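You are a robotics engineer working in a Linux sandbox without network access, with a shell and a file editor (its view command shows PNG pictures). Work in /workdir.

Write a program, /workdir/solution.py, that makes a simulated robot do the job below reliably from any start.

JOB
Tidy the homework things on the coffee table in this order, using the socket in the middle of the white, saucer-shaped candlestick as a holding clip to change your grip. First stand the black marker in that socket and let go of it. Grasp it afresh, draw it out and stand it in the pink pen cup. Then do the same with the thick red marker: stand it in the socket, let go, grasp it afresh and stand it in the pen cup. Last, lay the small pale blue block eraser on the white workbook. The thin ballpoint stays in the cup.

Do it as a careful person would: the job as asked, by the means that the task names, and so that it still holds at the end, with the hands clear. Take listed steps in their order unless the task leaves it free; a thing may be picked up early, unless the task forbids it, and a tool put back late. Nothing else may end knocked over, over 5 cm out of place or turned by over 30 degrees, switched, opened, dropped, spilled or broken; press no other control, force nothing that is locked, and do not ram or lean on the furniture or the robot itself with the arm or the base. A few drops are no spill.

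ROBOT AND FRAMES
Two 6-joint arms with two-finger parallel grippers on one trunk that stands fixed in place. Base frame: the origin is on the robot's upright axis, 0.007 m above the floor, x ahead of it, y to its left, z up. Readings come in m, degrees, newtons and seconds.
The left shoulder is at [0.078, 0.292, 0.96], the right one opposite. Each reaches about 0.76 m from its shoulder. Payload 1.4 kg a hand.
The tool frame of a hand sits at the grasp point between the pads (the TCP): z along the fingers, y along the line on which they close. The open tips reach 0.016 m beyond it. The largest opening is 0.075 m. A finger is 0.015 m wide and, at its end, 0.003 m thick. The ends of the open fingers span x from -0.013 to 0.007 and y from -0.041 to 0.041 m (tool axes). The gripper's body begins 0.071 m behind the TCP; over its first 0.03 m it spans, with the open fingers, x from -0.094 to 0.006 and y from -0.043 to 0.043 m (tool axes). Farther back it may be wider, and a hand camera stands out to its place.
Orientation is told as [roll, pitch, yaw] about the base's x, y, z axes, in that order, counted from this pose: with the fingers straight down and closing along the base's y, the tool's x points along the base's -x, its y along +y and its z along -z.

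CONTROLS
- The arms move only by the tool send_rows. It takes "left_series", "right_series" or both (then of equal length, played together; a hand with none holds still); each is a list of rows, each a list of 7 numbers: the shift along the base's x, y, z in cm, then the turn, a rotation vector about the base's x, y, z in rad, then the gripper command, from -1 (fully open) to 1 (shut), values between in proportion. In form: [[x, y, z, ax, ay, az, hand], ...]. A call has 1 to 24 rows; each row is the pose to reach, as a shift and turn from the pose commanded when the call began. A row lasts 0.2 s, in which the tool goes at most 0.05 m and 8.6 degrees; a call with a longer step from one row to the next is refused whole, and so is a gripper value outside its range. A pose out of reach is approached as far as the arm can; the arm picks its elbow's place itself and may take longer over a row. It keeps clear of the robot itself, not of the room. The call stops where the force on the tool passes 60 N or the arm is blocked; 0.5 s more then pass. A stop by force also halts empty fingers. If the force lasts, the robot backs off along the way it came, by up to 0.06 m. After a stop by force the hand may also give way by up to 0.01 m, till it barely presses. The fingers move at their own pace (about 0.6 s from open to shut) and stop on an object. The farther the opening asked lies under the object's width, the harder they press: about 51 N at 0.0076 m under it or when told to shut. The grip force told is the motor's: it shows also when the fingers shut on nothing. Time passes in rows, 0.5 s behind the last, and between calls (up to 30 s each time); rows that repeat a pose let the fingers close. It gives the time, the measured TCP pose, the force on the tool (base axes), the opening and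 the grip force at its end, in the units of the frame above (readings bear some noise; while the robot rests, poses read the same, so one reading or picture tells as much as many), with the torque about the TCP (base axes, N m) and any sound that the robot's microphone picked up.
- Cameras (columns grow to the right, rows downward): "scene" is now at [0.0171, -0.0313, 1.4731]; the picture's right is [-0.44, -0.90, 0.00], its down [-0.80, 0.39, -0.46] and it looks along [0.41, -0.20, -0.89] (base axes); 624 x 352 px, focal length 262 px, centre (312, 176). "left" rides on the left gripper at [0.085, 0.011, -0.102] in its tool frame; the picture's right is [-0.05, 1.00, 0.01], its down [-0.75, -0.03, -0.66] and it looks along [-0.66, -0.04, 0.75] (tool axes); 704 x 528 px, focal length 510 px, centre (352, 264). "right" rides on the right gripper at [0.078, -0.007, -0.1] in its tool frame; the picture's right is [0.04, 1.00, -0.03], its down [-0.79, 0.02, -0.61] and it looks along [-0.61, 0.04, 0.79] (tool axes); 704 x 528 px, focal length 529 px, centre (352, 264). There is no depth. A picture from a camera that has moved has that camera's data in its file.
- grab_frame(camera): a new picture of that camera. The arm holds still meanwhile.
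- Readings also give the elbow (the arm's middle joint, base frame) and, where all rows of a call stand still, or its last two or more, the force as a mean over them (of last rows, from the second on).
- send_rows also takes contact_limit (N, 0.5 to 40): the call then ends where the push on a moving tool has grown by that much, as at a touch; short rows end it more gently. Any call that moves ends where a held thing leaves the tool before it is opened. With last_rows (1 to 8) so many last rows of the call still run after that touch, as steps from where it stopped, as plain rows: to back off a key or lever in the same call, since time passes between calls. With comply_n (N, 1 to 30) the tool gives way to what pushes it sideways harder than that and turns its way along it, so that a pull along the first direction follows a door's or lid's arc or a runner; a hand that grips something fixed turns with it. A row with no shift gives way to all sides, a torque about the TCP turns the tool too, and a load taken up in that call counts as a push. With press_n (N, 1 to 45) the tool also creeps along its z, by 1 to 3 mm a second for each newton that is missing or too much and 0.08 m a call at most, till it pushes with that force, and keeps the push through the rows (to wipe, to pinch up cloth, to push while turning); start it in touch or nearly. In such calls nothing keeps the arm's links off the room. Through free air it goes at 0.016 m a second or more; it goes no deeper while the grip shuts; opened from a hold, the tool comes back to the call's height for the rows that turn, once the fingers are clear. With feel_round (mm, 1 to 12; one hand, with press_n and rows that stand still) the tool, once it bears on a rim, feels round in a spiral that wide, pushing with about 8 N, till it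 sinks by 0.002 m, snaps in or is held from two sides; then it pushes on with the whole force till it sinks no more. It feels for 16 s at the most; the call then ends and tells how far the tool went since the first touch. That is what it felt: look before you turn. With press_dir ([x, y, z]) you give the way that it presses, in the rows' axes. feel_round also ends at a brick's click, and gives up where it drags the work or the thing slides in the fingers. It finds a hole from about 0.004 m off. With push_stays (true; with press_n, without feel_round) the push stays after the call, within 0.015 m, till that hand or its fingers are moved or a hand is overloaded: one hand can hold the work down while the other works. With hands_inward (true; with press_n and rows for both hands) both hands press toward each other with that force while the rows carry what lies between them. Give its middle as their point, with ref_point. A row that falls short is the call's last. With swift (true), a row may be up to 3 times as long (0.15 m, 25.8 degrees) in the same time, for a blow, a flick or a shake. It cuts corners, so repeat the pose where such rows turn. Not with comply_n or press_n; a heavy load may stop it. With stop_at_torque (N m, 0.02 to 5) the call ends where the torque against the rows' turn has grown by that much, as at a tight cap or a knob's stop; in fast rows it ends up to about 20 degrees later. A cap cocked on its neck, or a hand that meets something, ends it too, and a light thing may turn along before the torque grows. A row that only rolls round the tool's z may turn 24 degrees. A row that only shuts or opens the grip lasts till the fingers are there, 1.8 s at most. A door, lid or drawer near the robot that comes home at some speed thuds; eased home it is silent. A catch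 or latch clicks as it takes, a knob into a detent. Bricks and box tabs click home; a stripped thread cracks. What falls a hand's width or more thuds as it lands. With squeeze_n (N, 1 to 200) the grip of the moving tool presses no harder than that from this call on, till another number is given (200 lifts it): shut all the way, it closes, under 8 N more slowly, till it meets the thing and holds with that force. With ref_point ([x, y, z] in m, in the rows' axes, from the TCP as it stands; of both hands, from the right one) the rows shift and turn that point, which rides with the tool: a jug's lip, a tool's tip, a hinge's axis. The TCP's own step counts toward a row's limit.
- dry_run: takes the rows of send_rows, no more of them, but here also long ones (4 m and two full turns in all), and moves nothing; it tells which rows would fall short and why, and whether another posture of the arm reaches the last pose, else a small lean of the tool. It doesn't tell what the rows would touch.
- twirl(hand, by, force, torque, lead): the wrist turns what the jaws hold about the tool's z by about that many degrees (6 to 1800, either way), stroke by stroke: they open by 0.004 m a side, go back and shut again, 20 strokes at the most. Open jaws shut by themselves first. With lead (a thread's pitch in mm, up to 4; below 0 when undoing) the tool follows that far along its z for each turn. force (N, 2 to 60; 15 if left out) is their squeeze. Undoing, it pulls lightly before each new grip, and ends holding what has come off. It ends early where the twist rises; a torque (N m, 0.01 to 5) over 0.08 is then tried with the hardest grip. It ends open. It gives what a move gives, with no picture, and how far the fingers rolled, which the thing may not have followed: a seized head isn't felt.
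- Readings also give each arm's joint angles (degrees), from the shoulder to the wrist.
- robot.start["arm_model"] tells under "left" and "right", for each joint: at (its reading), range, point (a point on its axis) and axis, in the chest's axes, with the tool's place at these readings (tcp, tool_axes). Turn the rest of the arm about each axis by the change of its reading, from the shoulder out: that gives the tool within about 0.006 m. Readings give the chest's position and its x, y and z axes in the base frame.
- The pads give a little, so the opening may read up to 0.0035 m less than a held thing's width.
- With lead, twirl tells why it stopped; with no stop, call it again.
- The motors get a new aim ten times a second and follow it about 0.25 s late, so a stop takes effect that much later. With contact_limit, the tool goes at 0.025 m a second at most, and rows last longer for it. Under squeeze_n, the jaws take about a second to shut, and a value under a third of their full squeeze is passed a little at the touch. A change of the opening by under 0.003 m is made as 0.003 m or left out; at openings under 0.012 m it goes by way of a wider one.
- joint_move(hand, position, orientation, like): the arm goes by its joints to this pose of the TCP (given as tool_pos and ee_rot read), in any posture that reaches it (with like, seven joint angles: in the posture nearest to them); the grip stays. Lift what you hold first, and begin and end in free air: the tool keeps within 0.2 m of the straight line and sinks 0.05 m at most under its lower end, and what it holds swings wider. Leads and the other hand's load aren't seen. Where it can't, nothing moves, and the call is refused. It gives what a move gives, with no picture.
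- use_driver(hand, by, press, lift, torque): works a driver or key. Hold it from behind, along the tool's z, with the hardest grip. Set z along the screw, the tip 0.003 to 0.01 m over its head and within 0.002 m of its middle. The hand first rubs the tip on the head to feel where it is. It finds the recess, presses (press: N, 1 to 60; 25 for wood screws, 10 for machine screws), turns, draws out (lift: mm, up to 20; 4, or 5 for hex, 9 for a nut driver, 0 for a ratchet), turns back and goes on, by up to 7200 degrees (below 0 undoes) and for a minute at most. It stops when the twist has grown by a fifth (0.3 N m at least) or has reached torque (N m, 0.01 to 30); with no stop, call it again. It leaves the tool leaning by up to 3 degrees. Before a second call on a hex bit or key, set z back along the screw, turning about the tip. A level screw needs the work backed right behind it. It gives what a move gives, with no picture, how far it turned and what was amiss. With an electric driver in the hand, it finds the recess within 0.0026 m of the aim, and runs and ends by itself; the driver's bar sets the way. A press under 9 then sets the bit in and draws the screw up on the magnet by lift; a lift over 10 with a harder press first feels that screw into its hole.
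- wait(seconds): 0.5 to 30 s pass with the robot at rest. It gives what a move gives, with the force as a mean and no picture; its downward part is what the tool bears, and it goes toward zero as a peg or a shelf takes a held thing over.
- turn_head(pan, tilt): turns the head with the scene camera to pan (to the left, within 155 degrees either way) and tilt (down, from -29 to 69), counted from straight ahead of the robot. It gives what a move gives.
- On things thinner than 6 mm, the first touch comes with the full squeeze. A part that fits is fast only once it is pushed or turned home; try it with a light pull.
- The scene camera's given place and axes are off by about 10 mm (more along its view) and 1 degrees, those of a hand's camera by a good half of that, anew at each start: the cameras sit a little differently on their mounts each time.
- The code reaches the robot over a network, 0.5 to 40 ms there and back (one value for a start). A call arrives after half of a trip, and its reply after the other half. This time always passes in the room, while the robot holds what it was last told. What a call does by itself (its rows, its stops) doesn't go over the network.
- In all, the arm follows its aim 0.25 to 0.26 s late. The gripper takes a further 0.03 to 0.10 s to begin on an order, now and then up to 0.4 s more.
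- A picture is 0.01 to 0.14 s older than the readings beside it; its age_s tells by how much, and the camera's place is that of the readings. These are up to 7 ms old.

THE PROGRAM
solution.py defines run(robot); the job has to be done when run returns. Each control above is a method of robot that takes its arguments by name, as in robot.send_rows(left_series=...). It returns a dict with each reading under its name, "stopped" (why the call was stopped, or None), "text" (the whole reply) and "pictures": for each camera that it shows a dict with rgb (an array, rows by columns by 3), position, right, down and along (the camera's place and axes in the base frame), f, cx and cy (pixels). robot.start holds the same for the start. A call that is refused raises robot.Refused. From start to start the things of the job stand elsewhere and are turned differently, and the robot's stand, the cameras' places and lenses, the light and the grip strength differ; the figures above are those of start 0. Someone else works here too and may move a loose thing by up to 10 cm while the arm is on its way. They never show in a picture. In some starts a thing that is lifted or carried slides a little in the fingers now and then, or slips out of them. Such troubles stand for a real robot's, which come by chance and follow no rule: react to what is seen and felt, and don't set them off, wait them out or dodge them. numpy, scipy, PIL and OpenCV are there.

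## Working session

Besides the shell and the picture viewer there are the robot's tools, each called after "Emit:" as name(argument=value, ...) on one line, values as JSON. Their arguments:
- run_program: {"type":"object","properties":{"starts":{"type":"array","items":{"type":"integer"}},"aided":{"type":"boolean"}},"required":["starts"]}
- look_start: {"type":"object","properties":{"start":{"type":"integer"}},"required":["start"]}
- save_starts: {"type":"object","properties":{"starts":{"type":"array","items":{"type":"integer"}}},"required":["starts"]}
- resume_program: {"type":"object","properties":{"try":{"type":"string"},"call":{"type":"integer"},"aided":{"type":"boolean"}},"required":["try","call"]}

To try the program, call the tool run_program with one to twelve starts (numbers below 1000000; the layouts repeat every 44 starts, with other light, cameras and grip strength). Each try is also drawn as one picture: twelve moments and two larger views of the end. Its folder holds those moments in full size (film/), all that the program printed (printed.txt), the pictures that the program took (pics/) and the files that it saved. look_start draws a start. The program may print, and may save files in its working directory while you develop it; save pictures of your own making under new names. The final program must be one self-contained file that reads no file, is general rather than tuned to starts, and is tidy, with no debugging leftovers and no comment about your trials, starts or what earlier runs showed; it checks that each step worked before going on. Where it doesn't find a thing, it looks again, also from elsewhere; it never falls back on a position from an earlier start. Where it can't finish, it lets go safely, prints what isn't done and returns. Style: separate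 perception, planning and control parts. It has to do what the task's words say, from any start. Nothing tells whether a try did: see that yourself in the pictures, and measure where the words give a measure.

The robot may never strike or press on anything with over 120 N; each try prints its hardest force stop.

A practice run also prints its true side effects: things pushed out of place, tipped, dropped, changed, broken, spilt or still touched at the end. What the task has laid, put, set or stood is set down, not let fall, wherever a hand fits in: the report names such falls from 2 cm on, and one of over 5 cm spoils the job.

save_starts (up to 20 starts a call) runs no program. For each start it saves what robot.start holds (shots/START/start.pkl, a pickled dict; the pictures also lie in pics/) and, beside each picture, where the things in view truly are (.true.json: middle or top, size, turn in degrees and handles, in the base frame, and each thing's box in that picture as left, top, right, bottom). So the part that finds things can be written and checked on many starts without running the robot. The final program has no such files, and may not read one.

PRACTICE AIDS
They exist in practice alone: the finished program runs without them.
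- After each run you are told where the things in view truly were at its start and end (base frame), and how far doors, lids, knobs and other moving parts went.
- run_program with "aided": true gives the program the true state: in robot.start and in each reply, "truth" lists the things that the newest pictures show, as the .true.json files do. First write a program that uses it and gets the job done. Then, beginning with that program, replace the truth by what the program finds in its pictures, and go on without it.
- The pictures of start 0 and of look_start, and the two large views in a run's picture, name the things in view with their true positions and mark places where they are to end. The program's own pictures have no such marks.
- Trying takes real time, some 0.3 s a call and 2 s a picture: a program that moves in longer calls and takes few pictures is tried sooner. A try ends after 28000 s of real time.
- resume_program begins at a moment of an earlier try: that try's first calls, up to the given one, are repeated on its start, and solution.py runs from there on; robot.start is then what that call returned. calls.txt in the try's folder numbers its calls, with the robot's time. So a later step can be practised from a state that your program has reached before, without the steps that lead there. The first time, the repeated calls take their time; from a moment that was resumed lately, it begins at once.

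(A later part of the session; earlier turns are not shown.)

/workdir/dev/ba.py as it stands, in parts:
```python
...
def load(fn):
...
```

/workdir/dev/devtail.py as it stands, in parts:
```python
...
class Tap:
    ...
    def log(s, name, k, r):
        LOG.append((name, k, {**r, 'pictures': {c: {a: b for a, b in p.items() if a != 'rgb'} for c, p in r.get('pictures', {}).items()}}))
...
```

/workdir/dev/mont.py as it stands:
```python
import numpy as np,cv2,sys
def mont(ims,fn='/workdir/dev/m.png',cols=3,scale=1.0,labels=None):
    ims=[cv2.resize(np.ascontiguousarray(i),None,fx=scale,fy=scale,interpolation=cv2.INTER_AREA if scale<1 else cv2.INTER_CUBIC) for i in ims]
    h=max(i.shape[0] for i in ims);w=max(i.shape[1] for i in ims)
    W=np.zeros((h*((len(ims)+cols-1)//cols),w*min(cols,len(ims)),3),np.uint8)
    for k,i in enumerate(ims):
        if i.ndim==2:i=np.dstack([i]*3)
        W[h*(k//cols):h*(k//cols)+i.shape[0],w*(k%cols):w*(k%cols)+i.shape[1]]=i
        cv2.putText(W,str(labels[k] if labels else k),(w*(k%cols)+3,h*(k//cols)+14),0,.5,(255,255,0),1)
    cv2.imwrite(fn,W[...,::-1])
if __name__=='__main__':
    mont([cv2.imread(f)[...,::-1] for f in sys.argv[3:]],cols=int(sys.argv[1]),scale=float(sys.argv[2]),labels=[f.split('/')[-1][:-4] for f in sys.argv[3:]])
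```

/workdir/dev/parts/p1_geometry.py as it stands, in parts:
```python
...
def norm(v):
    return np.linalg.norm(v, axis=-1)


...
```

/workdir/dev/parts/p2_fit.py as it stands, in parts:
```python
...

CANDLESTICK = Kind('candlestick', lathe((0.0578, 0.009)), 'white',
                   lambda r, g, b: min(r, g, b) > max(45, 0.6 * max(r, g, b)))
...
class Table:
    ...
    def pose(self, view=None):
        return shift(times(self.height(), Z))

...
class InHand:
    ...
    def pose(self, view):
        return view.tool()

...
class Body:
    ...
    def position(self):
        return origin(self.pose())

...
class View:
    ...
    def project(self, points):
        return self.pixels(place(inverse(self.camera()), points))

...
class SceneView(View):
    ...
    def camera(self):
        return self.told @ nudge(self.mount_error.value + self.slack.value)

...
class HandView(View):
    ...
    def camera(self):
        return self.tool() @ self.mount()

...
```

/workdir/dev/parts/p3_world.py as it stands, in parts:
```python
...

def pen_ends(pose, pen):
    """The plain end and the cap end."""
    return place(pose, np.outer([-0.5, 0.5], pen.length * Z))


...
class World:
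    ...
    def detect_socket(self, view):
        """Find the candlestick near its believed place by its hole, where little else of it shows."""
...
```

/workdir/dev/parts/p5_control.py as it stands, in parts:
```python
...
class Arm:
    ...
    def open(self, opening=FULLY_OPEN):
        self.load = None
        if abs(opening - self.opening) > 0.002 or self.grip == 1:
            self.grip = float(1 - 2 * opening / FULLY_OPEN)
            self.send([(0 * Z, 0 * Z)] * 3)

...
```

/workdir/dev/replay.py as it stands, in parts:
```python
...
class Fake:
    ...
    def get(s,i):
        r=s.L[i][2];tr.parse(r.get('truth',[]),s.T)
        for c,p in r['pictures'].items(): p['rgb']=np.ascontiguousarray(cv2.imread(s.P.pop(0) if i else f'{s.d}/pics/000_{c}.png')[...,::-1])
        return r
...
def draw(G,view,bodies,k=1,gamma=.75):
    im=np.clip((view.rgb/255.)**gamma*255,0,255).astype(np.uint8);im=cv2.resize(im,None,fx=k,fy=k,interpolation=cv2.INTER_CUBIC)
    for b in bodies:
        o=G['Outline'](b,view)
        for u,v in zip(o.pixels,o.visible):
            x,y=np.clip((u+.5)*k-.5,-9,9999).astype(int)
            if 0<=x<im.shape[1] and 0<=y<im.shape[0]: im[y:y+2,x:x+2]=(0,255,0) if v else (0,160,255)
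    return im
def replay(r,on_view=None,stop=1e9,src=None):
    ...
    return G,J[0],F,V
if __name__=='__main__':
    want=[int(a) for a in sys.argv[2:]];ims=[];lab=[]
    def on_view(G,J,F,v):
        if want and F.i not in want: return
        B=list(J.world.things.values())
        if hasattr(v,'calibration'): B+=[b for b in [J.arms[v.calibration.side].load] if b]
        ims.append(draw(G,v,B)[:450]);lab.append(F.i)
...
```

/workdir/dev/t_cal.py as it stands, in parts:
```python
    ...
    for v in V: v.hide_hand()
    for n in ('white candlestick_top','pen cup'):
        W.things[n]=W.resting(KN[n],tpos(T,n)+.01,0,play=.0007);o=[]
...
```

View /workdir/dev/m.png

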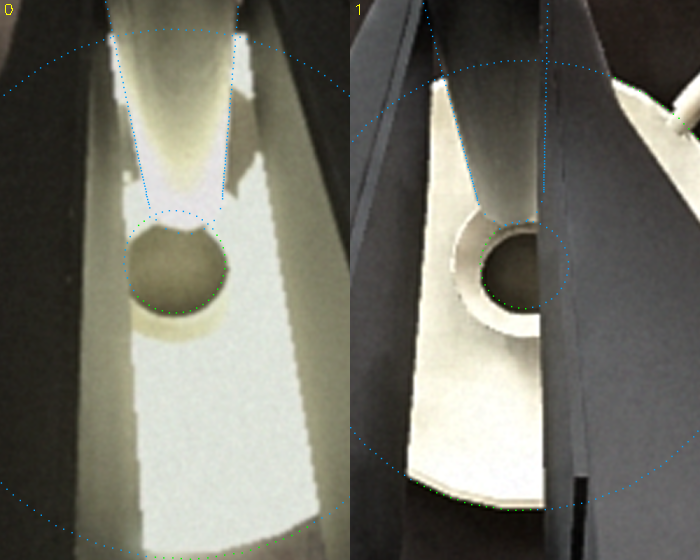

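Emit:
run_program(starts=[4,16,0], aided=true)

```text
start 4: the program ran to its end; ended at 177 s after 129 calls; force stops 0; side effects: cup pen2 is still touched; picture: runs/011_start4/film.png
truly, at the start (base frame, m): marker middle [0.386, -0.055, 0.431], turned -87.0 degrees; white candlestick top [0.517, 0.179, 0.429], turned 3.0 degrees; pen cup top [0.545, 0.02, 0.428], turned -87.0 degrees; marker middle [0.383, -0.079, 0.431], turned -87.0 degrees; eraser middle [0.348, 0.008, 0.438], turned 151.0 degrees; workbook middle [0.561, -0.257, 0.431], turned 170.0 degrees; ballpoint pen middle [0.564, 0.022, 0.51], turned -88.0 degrees; pen cup middle [0.545, 0.02, 0.486], turned -87.0 degrees; enamel candlestick middle [0.529, 0.179, 0.441], turned 3.0 degrees; coffee table middle [0.532, 0.039, 0.212], turned -89.0 degrees; glass middle [0.676, 0.415, 0.489], turned -87.0 degrees
truly, at the end (base frame, m): marker middle [0.55, 0.049, 0.535], turned -43.0 degrees; white candlestick top [0.519, 0.178, 0.429], turned 3.0 degrees; marker middle [0.515, 0.178, 0.554], turned 37.0 degrees; eraser middle [0.348, 0.008, 0.438], turned 151.0 degrees; workbook middle [0.561, -0.257, 0.431], turned 170.0 degrees; enamel candlestick middle [0.532, 0.179, 0.441], turned 3.0 degrees; pen cup middle [0.545, 0.02, 0.486], turned -87.0 degrees; coffee table middle [0.532, 0.039, 0.212], turned -89.0 degrees; glass middle [0.676, 0.415, 0.489], turned -87.0 degrees
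Not done: the red marker did not go into the socket

start 16: the program ran to its end; ended at 99 s after 67 calls; force stops 0; side effects: none; picture: runs/011_start16/film.png
truly, at the start (base frame, m): marker middle [0.417, -0.069, 0.426], turned -90.0 degrees; white candlestick top [0.562, 0.157, 0.424], turned 0.0 degrees; marker middle [0.413, -0.093, 0.426], turned -90.0 degrees; eraser middle [0.407, 0.115, 0.431], turned 87.0 degrees; workbook middle [0.614, -0.288, 0.425], turned -171.0 degrees; ballpoint pen middle [0.563, -0.002, 0.505], turned 43.0 degrees; enamel candlestick middle [0.574, 0.157, 0.436], turned 0.0 degrees; pen cup middle [0.577, -0.016, 0.481], turned 44.0 degrees; coffee table middle [0.568, 0.017, 0.206], turned -92.0 degrees
truly, at the end (base frame, m): marker middle [0.57, 0.16, 0.531], turned 116.0 degrees; white candlestick top [0.57, 0.156, 0.424], turned 0.0 degrees; marker middle [0.414, -0.095, 0.426], turned -90.0 degrees; eraser middle [0.407, 0.115, 0.431], turned 87.0 degrees; workbook middle [0.614, -0.288, 0.425], turned -171.0 degrees; ballpoint pen middle [0.563, -0.002, 0.505], turned 43.0 degrees; enamel candlestick middle [0.582, 0.156, 0.436], turned 0.0 degrees; pen cup middle [0.577, -0.016, 0.481], turned 44.0 degrees; coffee table middle [0.568, 0.017, 0.206], turned -92.0 degrees
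Not done: the black marker is not where it was

start 0: the program ran to its end; ended at 81 s after 52 calls; force stops 0; side effects: cup pen3 is still touched; picture: runs/011_start0/film.png
truly, at the start (base frame, m): marker middle [0.348, -0.032, 0.421], turned -89.0 degrees; white candlestick top [0.485, 0.196, 0.419], turned 1.0 degrees; marker middle [0.345, -0.057, 0.421], turned -89.0 degrees; eraser middle [0.364, 0.125, 0.427], turned -179.0 degrees; workbook middle [0.501, -0.282, 0.421], turned -35.0 degrees; ballpoint pen middle [0.497, 0.015, 0.5], turned 113.0 degrees; pen cup middle [0.515, 0.023, 0.476], turned 114.0 degrees; enamel candlestick middle [0.498, 0.197, 0.431], turned 1.0 degrees; coffee table middle [0.496, 0.056, 0.204], turned -91.0 degrees
truly, at the end (base frame, m): marker middle [0.482, 0.202, 0.583], turned 9.0 degrees; white candlestick top [0.489, 0.192, 0.419], turned 1.0 degrees; marker middle [0.345, -0.057, 0.421], turned -89.0 degrees; eraser middle [0.364, 0.125, 0.427], turned -179.0 degrees; workbook middle [0.501, -0.282, 0.421], turned -35.0 degrees; enamel candlestick middle [0.501, 0.192, 0.431], turned 1.0 degrees; pen cup middle [0.515, 0.023, 0.476], turned 114.0 degrees; coffee table middle [0.496, 0.056, 0.204], turned -91.0 degrees; glass middle [0.65, 0.425, 0.479], turned -89.0 degrees
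Not done: the black marker did not go into the socket
```

View /workdir/runs/011_start4/film.png

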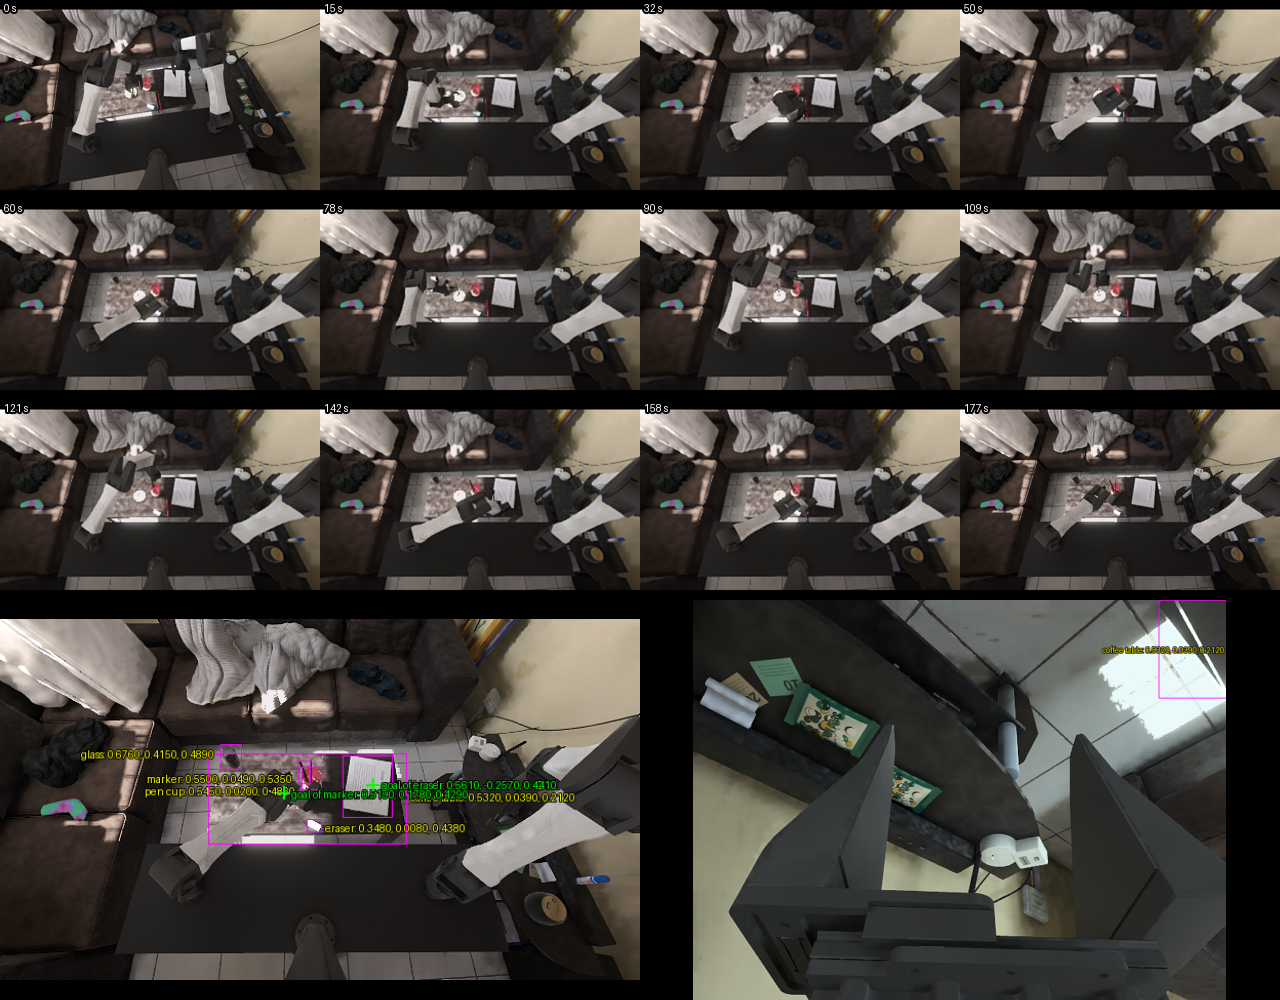

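```bash
cd /workdir/dev && export OMP_NUM_THREADS=1 && for s in 4 16 0; do echo == $s; grep -v " detect(" ../runs/011_start$s/trace.txt | sed -n '/stand_in_socket/,$p'; done; cat > ins.py <<'E'
from replay import *
if __name__=='__main__':
  ims=[];lab=[]
  def on_view(G,J,F,v):
    if not hasattr(v,'calibration'): return
    a=J.arms[v.calibration.side];W=J.world
    if not a.load or not isinstance(a.load.kind,G['Pen']): return
    c=W.things[G['CANDLESTICK']];P=a.load.pose(v);tip=min(G['pen_ends'](P,a.load.kind),key=lambda e:e[2])
    if np.linalg.norm((tip-c.position())[:2])>.04: return
    c=W.detect_socket(v) or c
    t=F.T.get('black' if a.load.kind is G['BLACK'] else 'red');Se=c.position()+[0,0,.005]
    print(F.i,*(['true centre',(t['centre']-np.array(F.T['white candlestick_top']['top']))*1000,'tilt',t.get('tilt')] if t else []),'est',(P[:3,3]-Se)*1000,'axis',P[:3,2]*57.3,'est tip',(tip-Se)*1000,'sock',c.error.value[:2]*1000,'%.2f'%getattr(a.load,'score',0))
    m=[G['Body'](G['SOCKET'],c,np.eye(4),[0]*6)];im=draw(G,v,m+[a.load,c],k=4,gamma=1.1);u=(v.project(Se[None]+[0,0,.025])[0]*4).astype(int);ims.append(im[max(0,u[1]-220):u[1]+130,u[0]-130:u[0]+130]);lab.append(f'{F.d[-7:]} {F.i}')
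  for r in sys.argv[1:]: G,J,F,V=replay(r,on_view)
  mont(ims,cols=4 if len(ims)<9 else 8,labels=lab,scale=1 if len(ims)<9 else .85)
E
time python3 ins.py 4 16 0
```

```text
== 4
 37 stand_in_socket(left)
 40  check_load(left)
 43  check_load(left)
 46  touch_down(left 0.0300) -> 0.0073
 60 regrasp(left black marker) -> left
 60  find_standing(left pen cup) -> 
 60   calibrate(left)
 62   confirm(pen cup) -> True
 62   calibrate(left)
 64   confirm(pen cup) -> True
 64   detect_standing(ballpoint pen cup True) -> ballpoint:0.73
 64  find_standing(left candlestick) -> 
 64   calibrate(left)
 66   confirm(candlestick) -> True
 66   calibrate(left)
 68   confirm(candlestick) -> True
 68   detect_standing(black marker candlestick True) -> black marker:0.44
 68  plan_regrasp(black marker) -> 0.0107 left
 68  calibrate(left)
 71  confirm(candlestick) -> True
 74  grasp(left black marker:0.39)
 77 stand_in_cup(left)
 79  check_load(left)
 79  confirm(pen cup) -> True
 81  touch_down(left 0.0200) -> 0.0044
100 fetch(red marker) -> left
100  find(red marker)
100   calibrate(left)
102   confirm(red marker) -> True
102  plan_pick(red marker) -> 0.0047 left
102  pick(left red marker)
102   calibrate(left)
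105   confirm(red marker) -> True
109   touch_down(left) -> 0.0002
113   grasp(left red marker:-1.00)
115 stand_in_socket(left) !! the red marker did not go into the socket
118  check_load(left)
121  check_load(left)
124  touch_down(left 0.0300) -> -0.0556
== 16
 37 stand_in_socket(left)
 40  check_load(left)
 43  check_load(left)
 46  touch_down(left 0.0300) -> -0.0085
 57 regrasp(left black marker) !! the black marker is not where it was
 57  find_standing(left pen cup) -> 
 57   calibrate(left)
 59   confirm(pen cup) -> True
 59   calibrate(left)
 61   confirm(pen cup) -> True
 61   detect_standing(ballpoint pen cup True) -> ballpoint:0.69
 61  find_standing(left candlestick) -> 
 61   calibrate(left)
 63   confirm(candlestick) -> False
 63   calibrate(left)
 65   confirm(candlestick) -> True
 65   detect_standing(black marker candlestick True) -> black marker:0.69
 65  plan_regrasp(black marker) -> 0.0051 left
 65  calibrate(left)
 67  confirm(candlestick) -> False
== 0
 38 stand_in_socket(left) !! the black marker did not go into the socket
 41  check_load(left)
 44  check_load(left)
 47  touch_down(left 0.0300) -> -0.0348
40 true centre [ -2.  -3. 180.] tilt 5 est [ -2.5  -1.7 169.6] axis [-0.5  5.9 57. ] est tip [ -1.6 -12.7  62.7] sock [2.8 0.6] 0.61
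43 true centre [  4.  -3. 167.] tilt 1 est [  4.2   2.5 160. ] axis [-0.7 -0.5 57.3] est tip [ 5.6  3.4 52.5] sock [ 2.1 -0.3] 0.41
46 true centre [  2.  -5. 149.] tilt 1 est [  1.8  -0.2 142.6] axis [-0.5 -0.1 57.3] est tip [ 2.8 -0.1 35.1] sock [2.6 1.1] 0.41
118 true centre [ -1.  -2. 170.] tilt 1 est [  1.9  -1.3 189.9] axis [ -3.2  -3.9 -57.1] est tip [-3.2 -7.6 97.8] sock [2.4 0.8] 0.32
121 true centre [ -1.   3. 118.] tilt 6 est [  1.2   3.6 149.9] axis [ -0.7  -1.6 -57.3] est tip [ 0.1  1.1 57.4] sock [ 1.5 -1.4] 0.37
124 true centre [  1.   0. 118.] tilt 8 est [  1.7   0.6 148.8] axis [  0.5   0.2 -57.3] est tip [ 2.6  0.9 56.3] sock [ 1.1 -2.4] 0.37
128 true centre [ -4.   2. 118.] tilt 9 est [ -2.6   1.7 149.3] axis [  1.5  -0.1 -57.3] est tip [-0.1  1.5 56.8] sock [ -0.6 -20.4] 0.37
40 true centre [ -4.   1. 179.] tilt 1 est [ -2.8   1.  179.8] axis [ 0.9  0.6 57.3] est tip [-4.5 -0.1 72.4] sock [ 0.7 -1.5] 0.53
43 true centre [ -4.   1. 149.] tilt 1 est [ -3.7  -0.3 154.4] axis [ 0.2 -0.9 57.3] est tip [-4.1  1.5 46.9] sock [1.4 0.6] 0.52
46 true centre [  0.   1. 137.] tilt 0 est [  1.    0.4 142.5] axis [ 0.1  0.3 57.3] est tip [ 0.8 -0.2 35. ] sock [0.5 0.3] 0.52
41 true centre [ -6.  -7. 192.] tilt 1 est [ -4.9  -9.6 198. ] axis [-0.6  3.9 57.2] est tip [ -3.9 -16.9  90.8] sock [4.6 7.1] 0.59
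44 true centre [ -2.   3. 146.] tilt 4 est [ -1.4   1.4 156.1] axis [-0.2  0.8 57.3] est tip [-0.9 -0.1 48.6] sock [5.1 5.3] 0.64
47 true centre [  0.   5. 133.] tilt 5 est [ -0.    2.6 142.9] axis [ 0.2 -0.2 57.3] est tip [-0.3  3.  35.4] sock [4.9 3.2] 0.64
51 true centre [ -2.   7. 133.] tilt 4 est [ -1.5   5.4 143.3] axis [-0.7  1.3 57.3] est tip [-0.2  2.9 35.9] sock [ 8.7 -0.5] 0.64
real	0m18.050s
user	0m17.412s
sys	0m0.813s
```

View /workdir/dev/m.png

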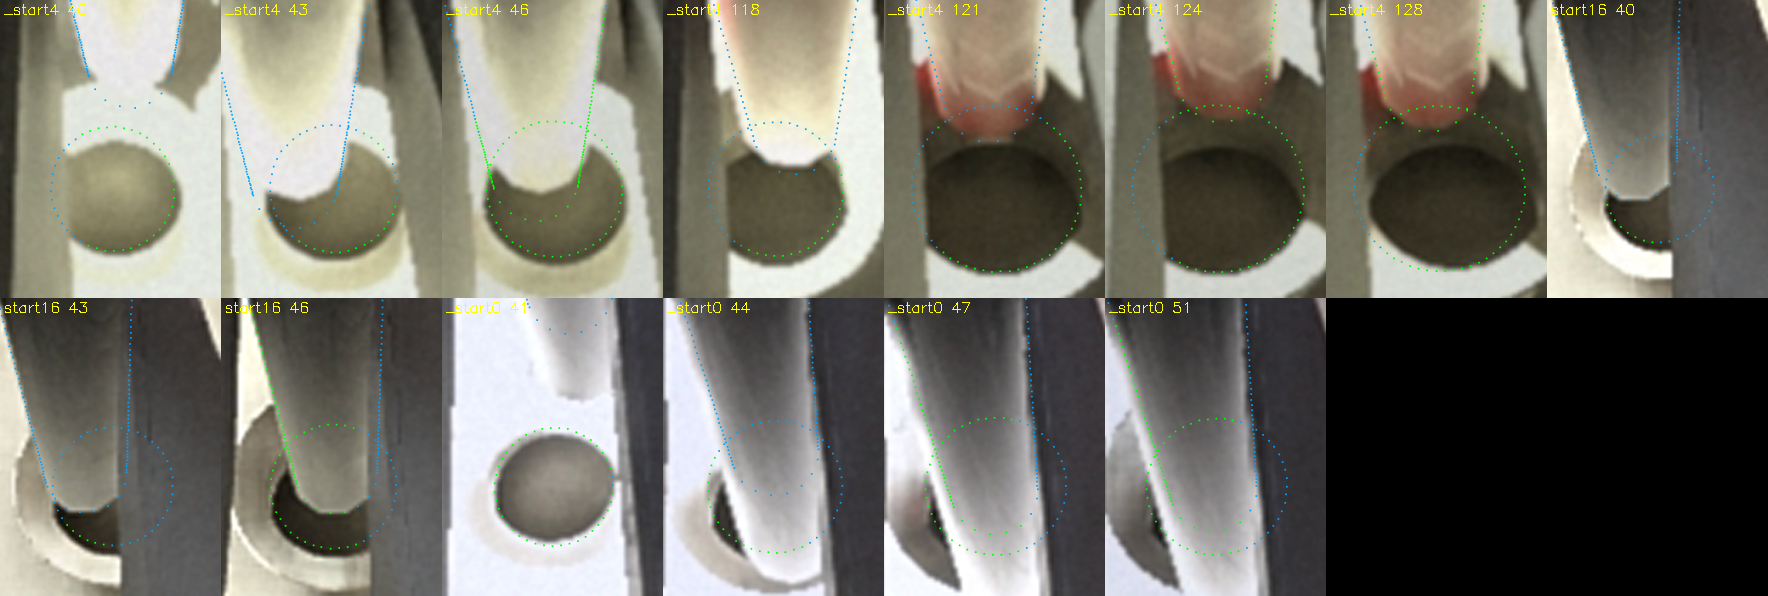

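```bash
cd /workdir/dev && export OMP_NUM_THREADS=1 && python3 replay.py 4 62 64 66 68 71 79 102 105 118
```

```text
(no output)
```

View /workdir/dev/m.png

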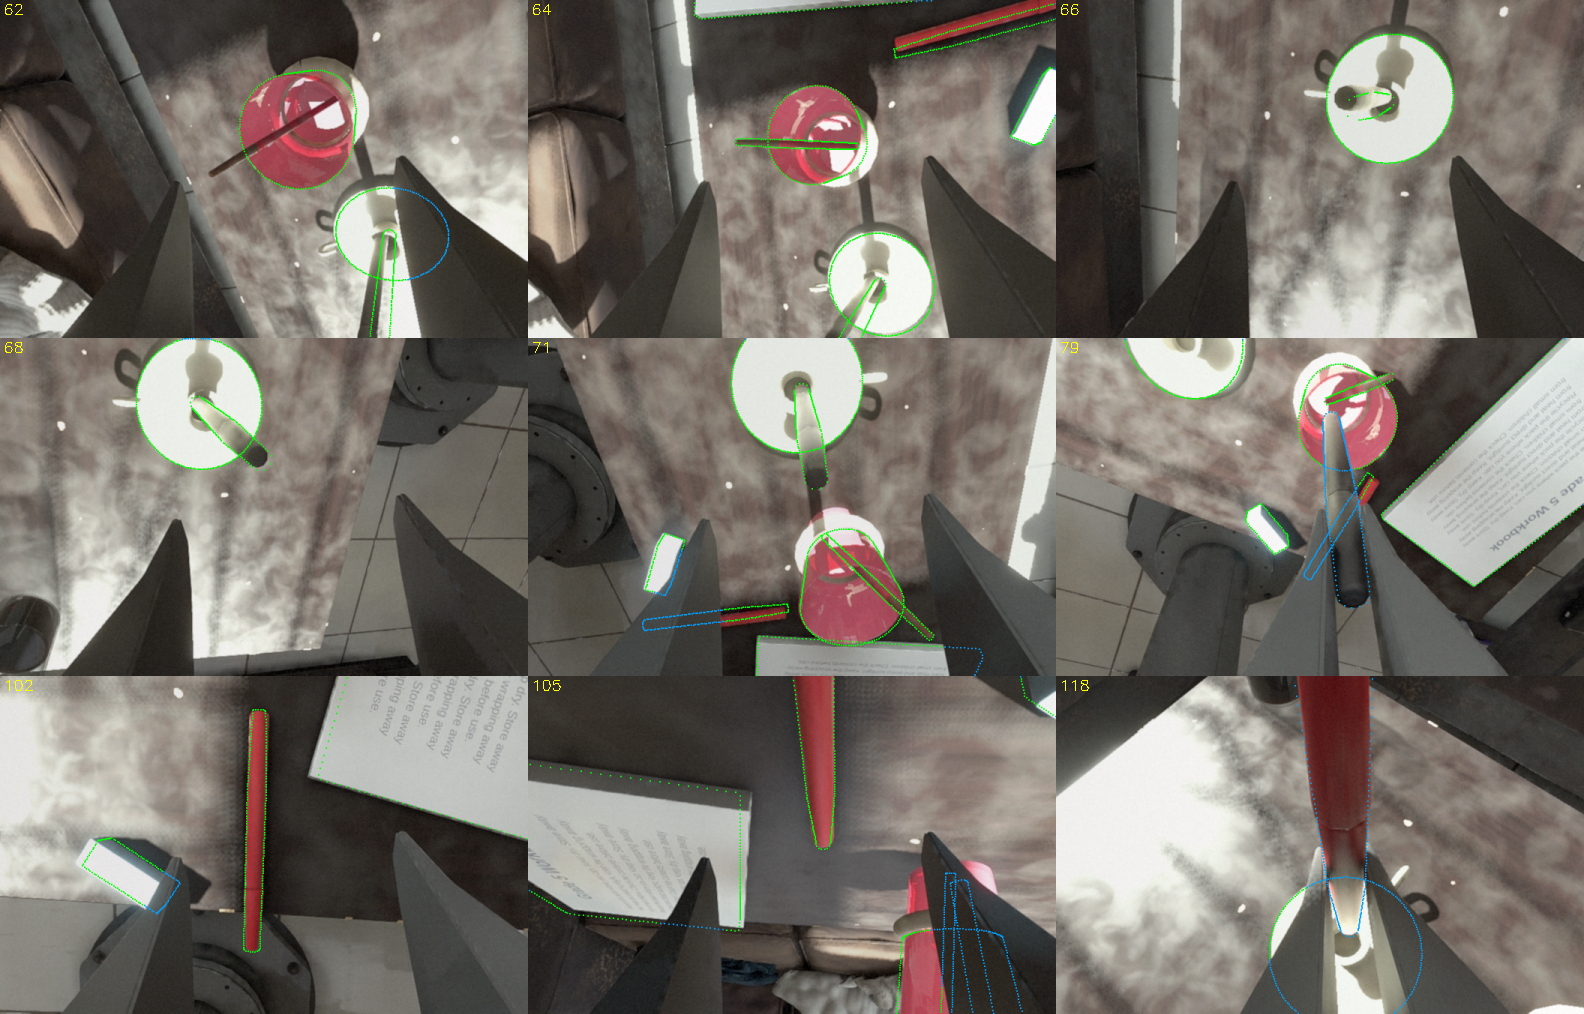

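```bash
cd /workdir/dev && export OMP_NUM_THREADS=1 && cat > t_shape.py <<'E'
from replay import *
ims=[]
def strip(G,v,b,k=6):
    P=b.pose(v);a=P[:3,2];c=P[:3,3];s=G['unit'](np.cross(a,c-v.camera()[:3,3]))
    pts=c+np.arange(-125,125,1/k)[None,:,None]/1000*a+np.arange(-14,14,1/k)[:,None,None]/1000*s
    im=G['sample'](v.rgb,v.project(pts),cv2.INTER_CUBIC);im=((im/255.)**.6*255).astype(np.uint8);im[:8,5*k::10*k]=(0,255,0);im[4*k::5*k,:8]=(0,255,0);return im
def on_view(G,J,F,v):
    if not hasattr(v,'calibration'): return
    a=J.arms[v.calibration.side];W=J.world
    for i,k in want:
        if F.i==i: ims.append(strip(G,v,a.load or W.things[G[k]]))
want=[(102,'RED'),(105,'RED'),(18-1,'RED'),(23,'BLACK'),(25,'BLACK'),(27,'BLACK'),(79,'BLACK'),(40,'BLACK')]
replay('4',on_view,106)
want=[(23,'BLACK'),(25,'BLACK'),(27,'BLACK')]
replay('0',on_view,30)
mont(ims,cols=1,scale=.8)
E
python3 t_shape.py
```

```text
(no output)
```

View /workdir/dev/m.png

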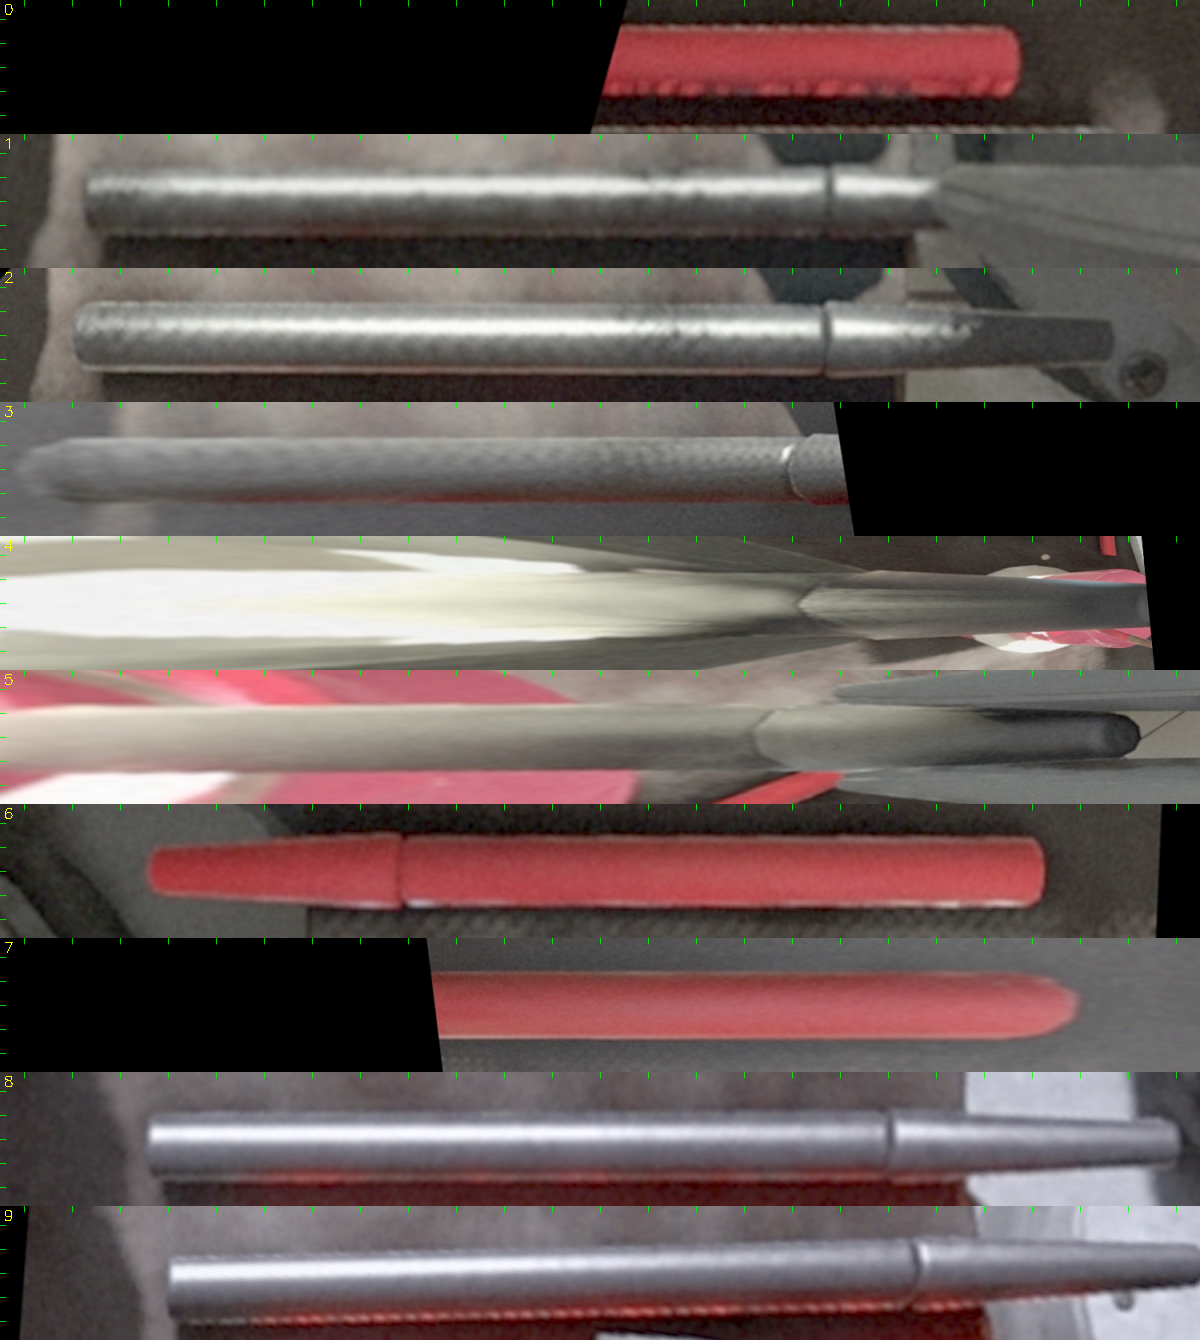

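```bash
cd /workdir/dev && export OMP_NUM_THREADS=1 && cat truth.py && python3 - <<'E'
import pickle
L=pickle.load(open('../runs/011_start4/log.pkl','rb'))
for i in (25,43,68):
    print([t for t in L[i][2]['truth'] if t['name']=='marker'])
print('truth' in L[44][2])
E
```

```text
import json,os,pickle,numpy as np
def parse(L,T=None):
    T={} if T is None else T
    for t in L:
        n=t['name']
        if n=='marker': n='black' if t['size'][2]>0.2 else 'red'
        if 'top' in t: n+='_top'
        T[n]=t
    return T
def truth(s):
    T={}
    for c in ('scene','left','right'):
        parse(json.load(open(f'/workdir/shots/{s}/pics/000_{c}.true.json'))['things'],T)
    return T
def start(s): return pickle.load(open(f'/workdir/shots/{s}/start.pkl','rb'))
[{'name': 'marker', 'centre': [0.386, -0.055, 0.431], 'size': [0.015, 0.015, 0.215], 'yaw': -87.0, 'tilt': 90, 'foot_top_z': [0.423, 0.439]}, {'name': 'marker', 'centre': [0.383, -0.079, 0.431], 'size': [0.015, 0.015, 0.185], 'yaw': -87.0, 'tilt': 90, 'foot_top_z': [0.423, 0.439]}]
[{'name': 'marker', 'centre': [0.521, 0.176, 0.596], 'size': [0.015, 0.015, 0.215], 'yaw': 10.0, 'tilt': 1, 'foot_top_z': [0.488, 0.703]}, {'name': 'marker', 'centre': [0.384, -0.09, 0.431], 'size': [0.015, 0.015, 0.185], 'yaw': -89.0, 'tilt': 90, 'foot_top_z': [0.422, 0.44]}]
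[{'name': 'marker', 'centre': [0.522, 0.173, 0.536], 'size': [0.015, 0.015, 0.215], 'yaw': 9.0, 'tilt': 0, 'foot_top_z': [0.429, 0.644]}, {'name': 'marker', 'centre': [0.384, -0.09, 0.431], 'size': [0.015, 0.015, 0.185], 'yaw': -89.0, 'tilt': 90, 'foot_top_z': [0.422, 0.44]}]
True
```

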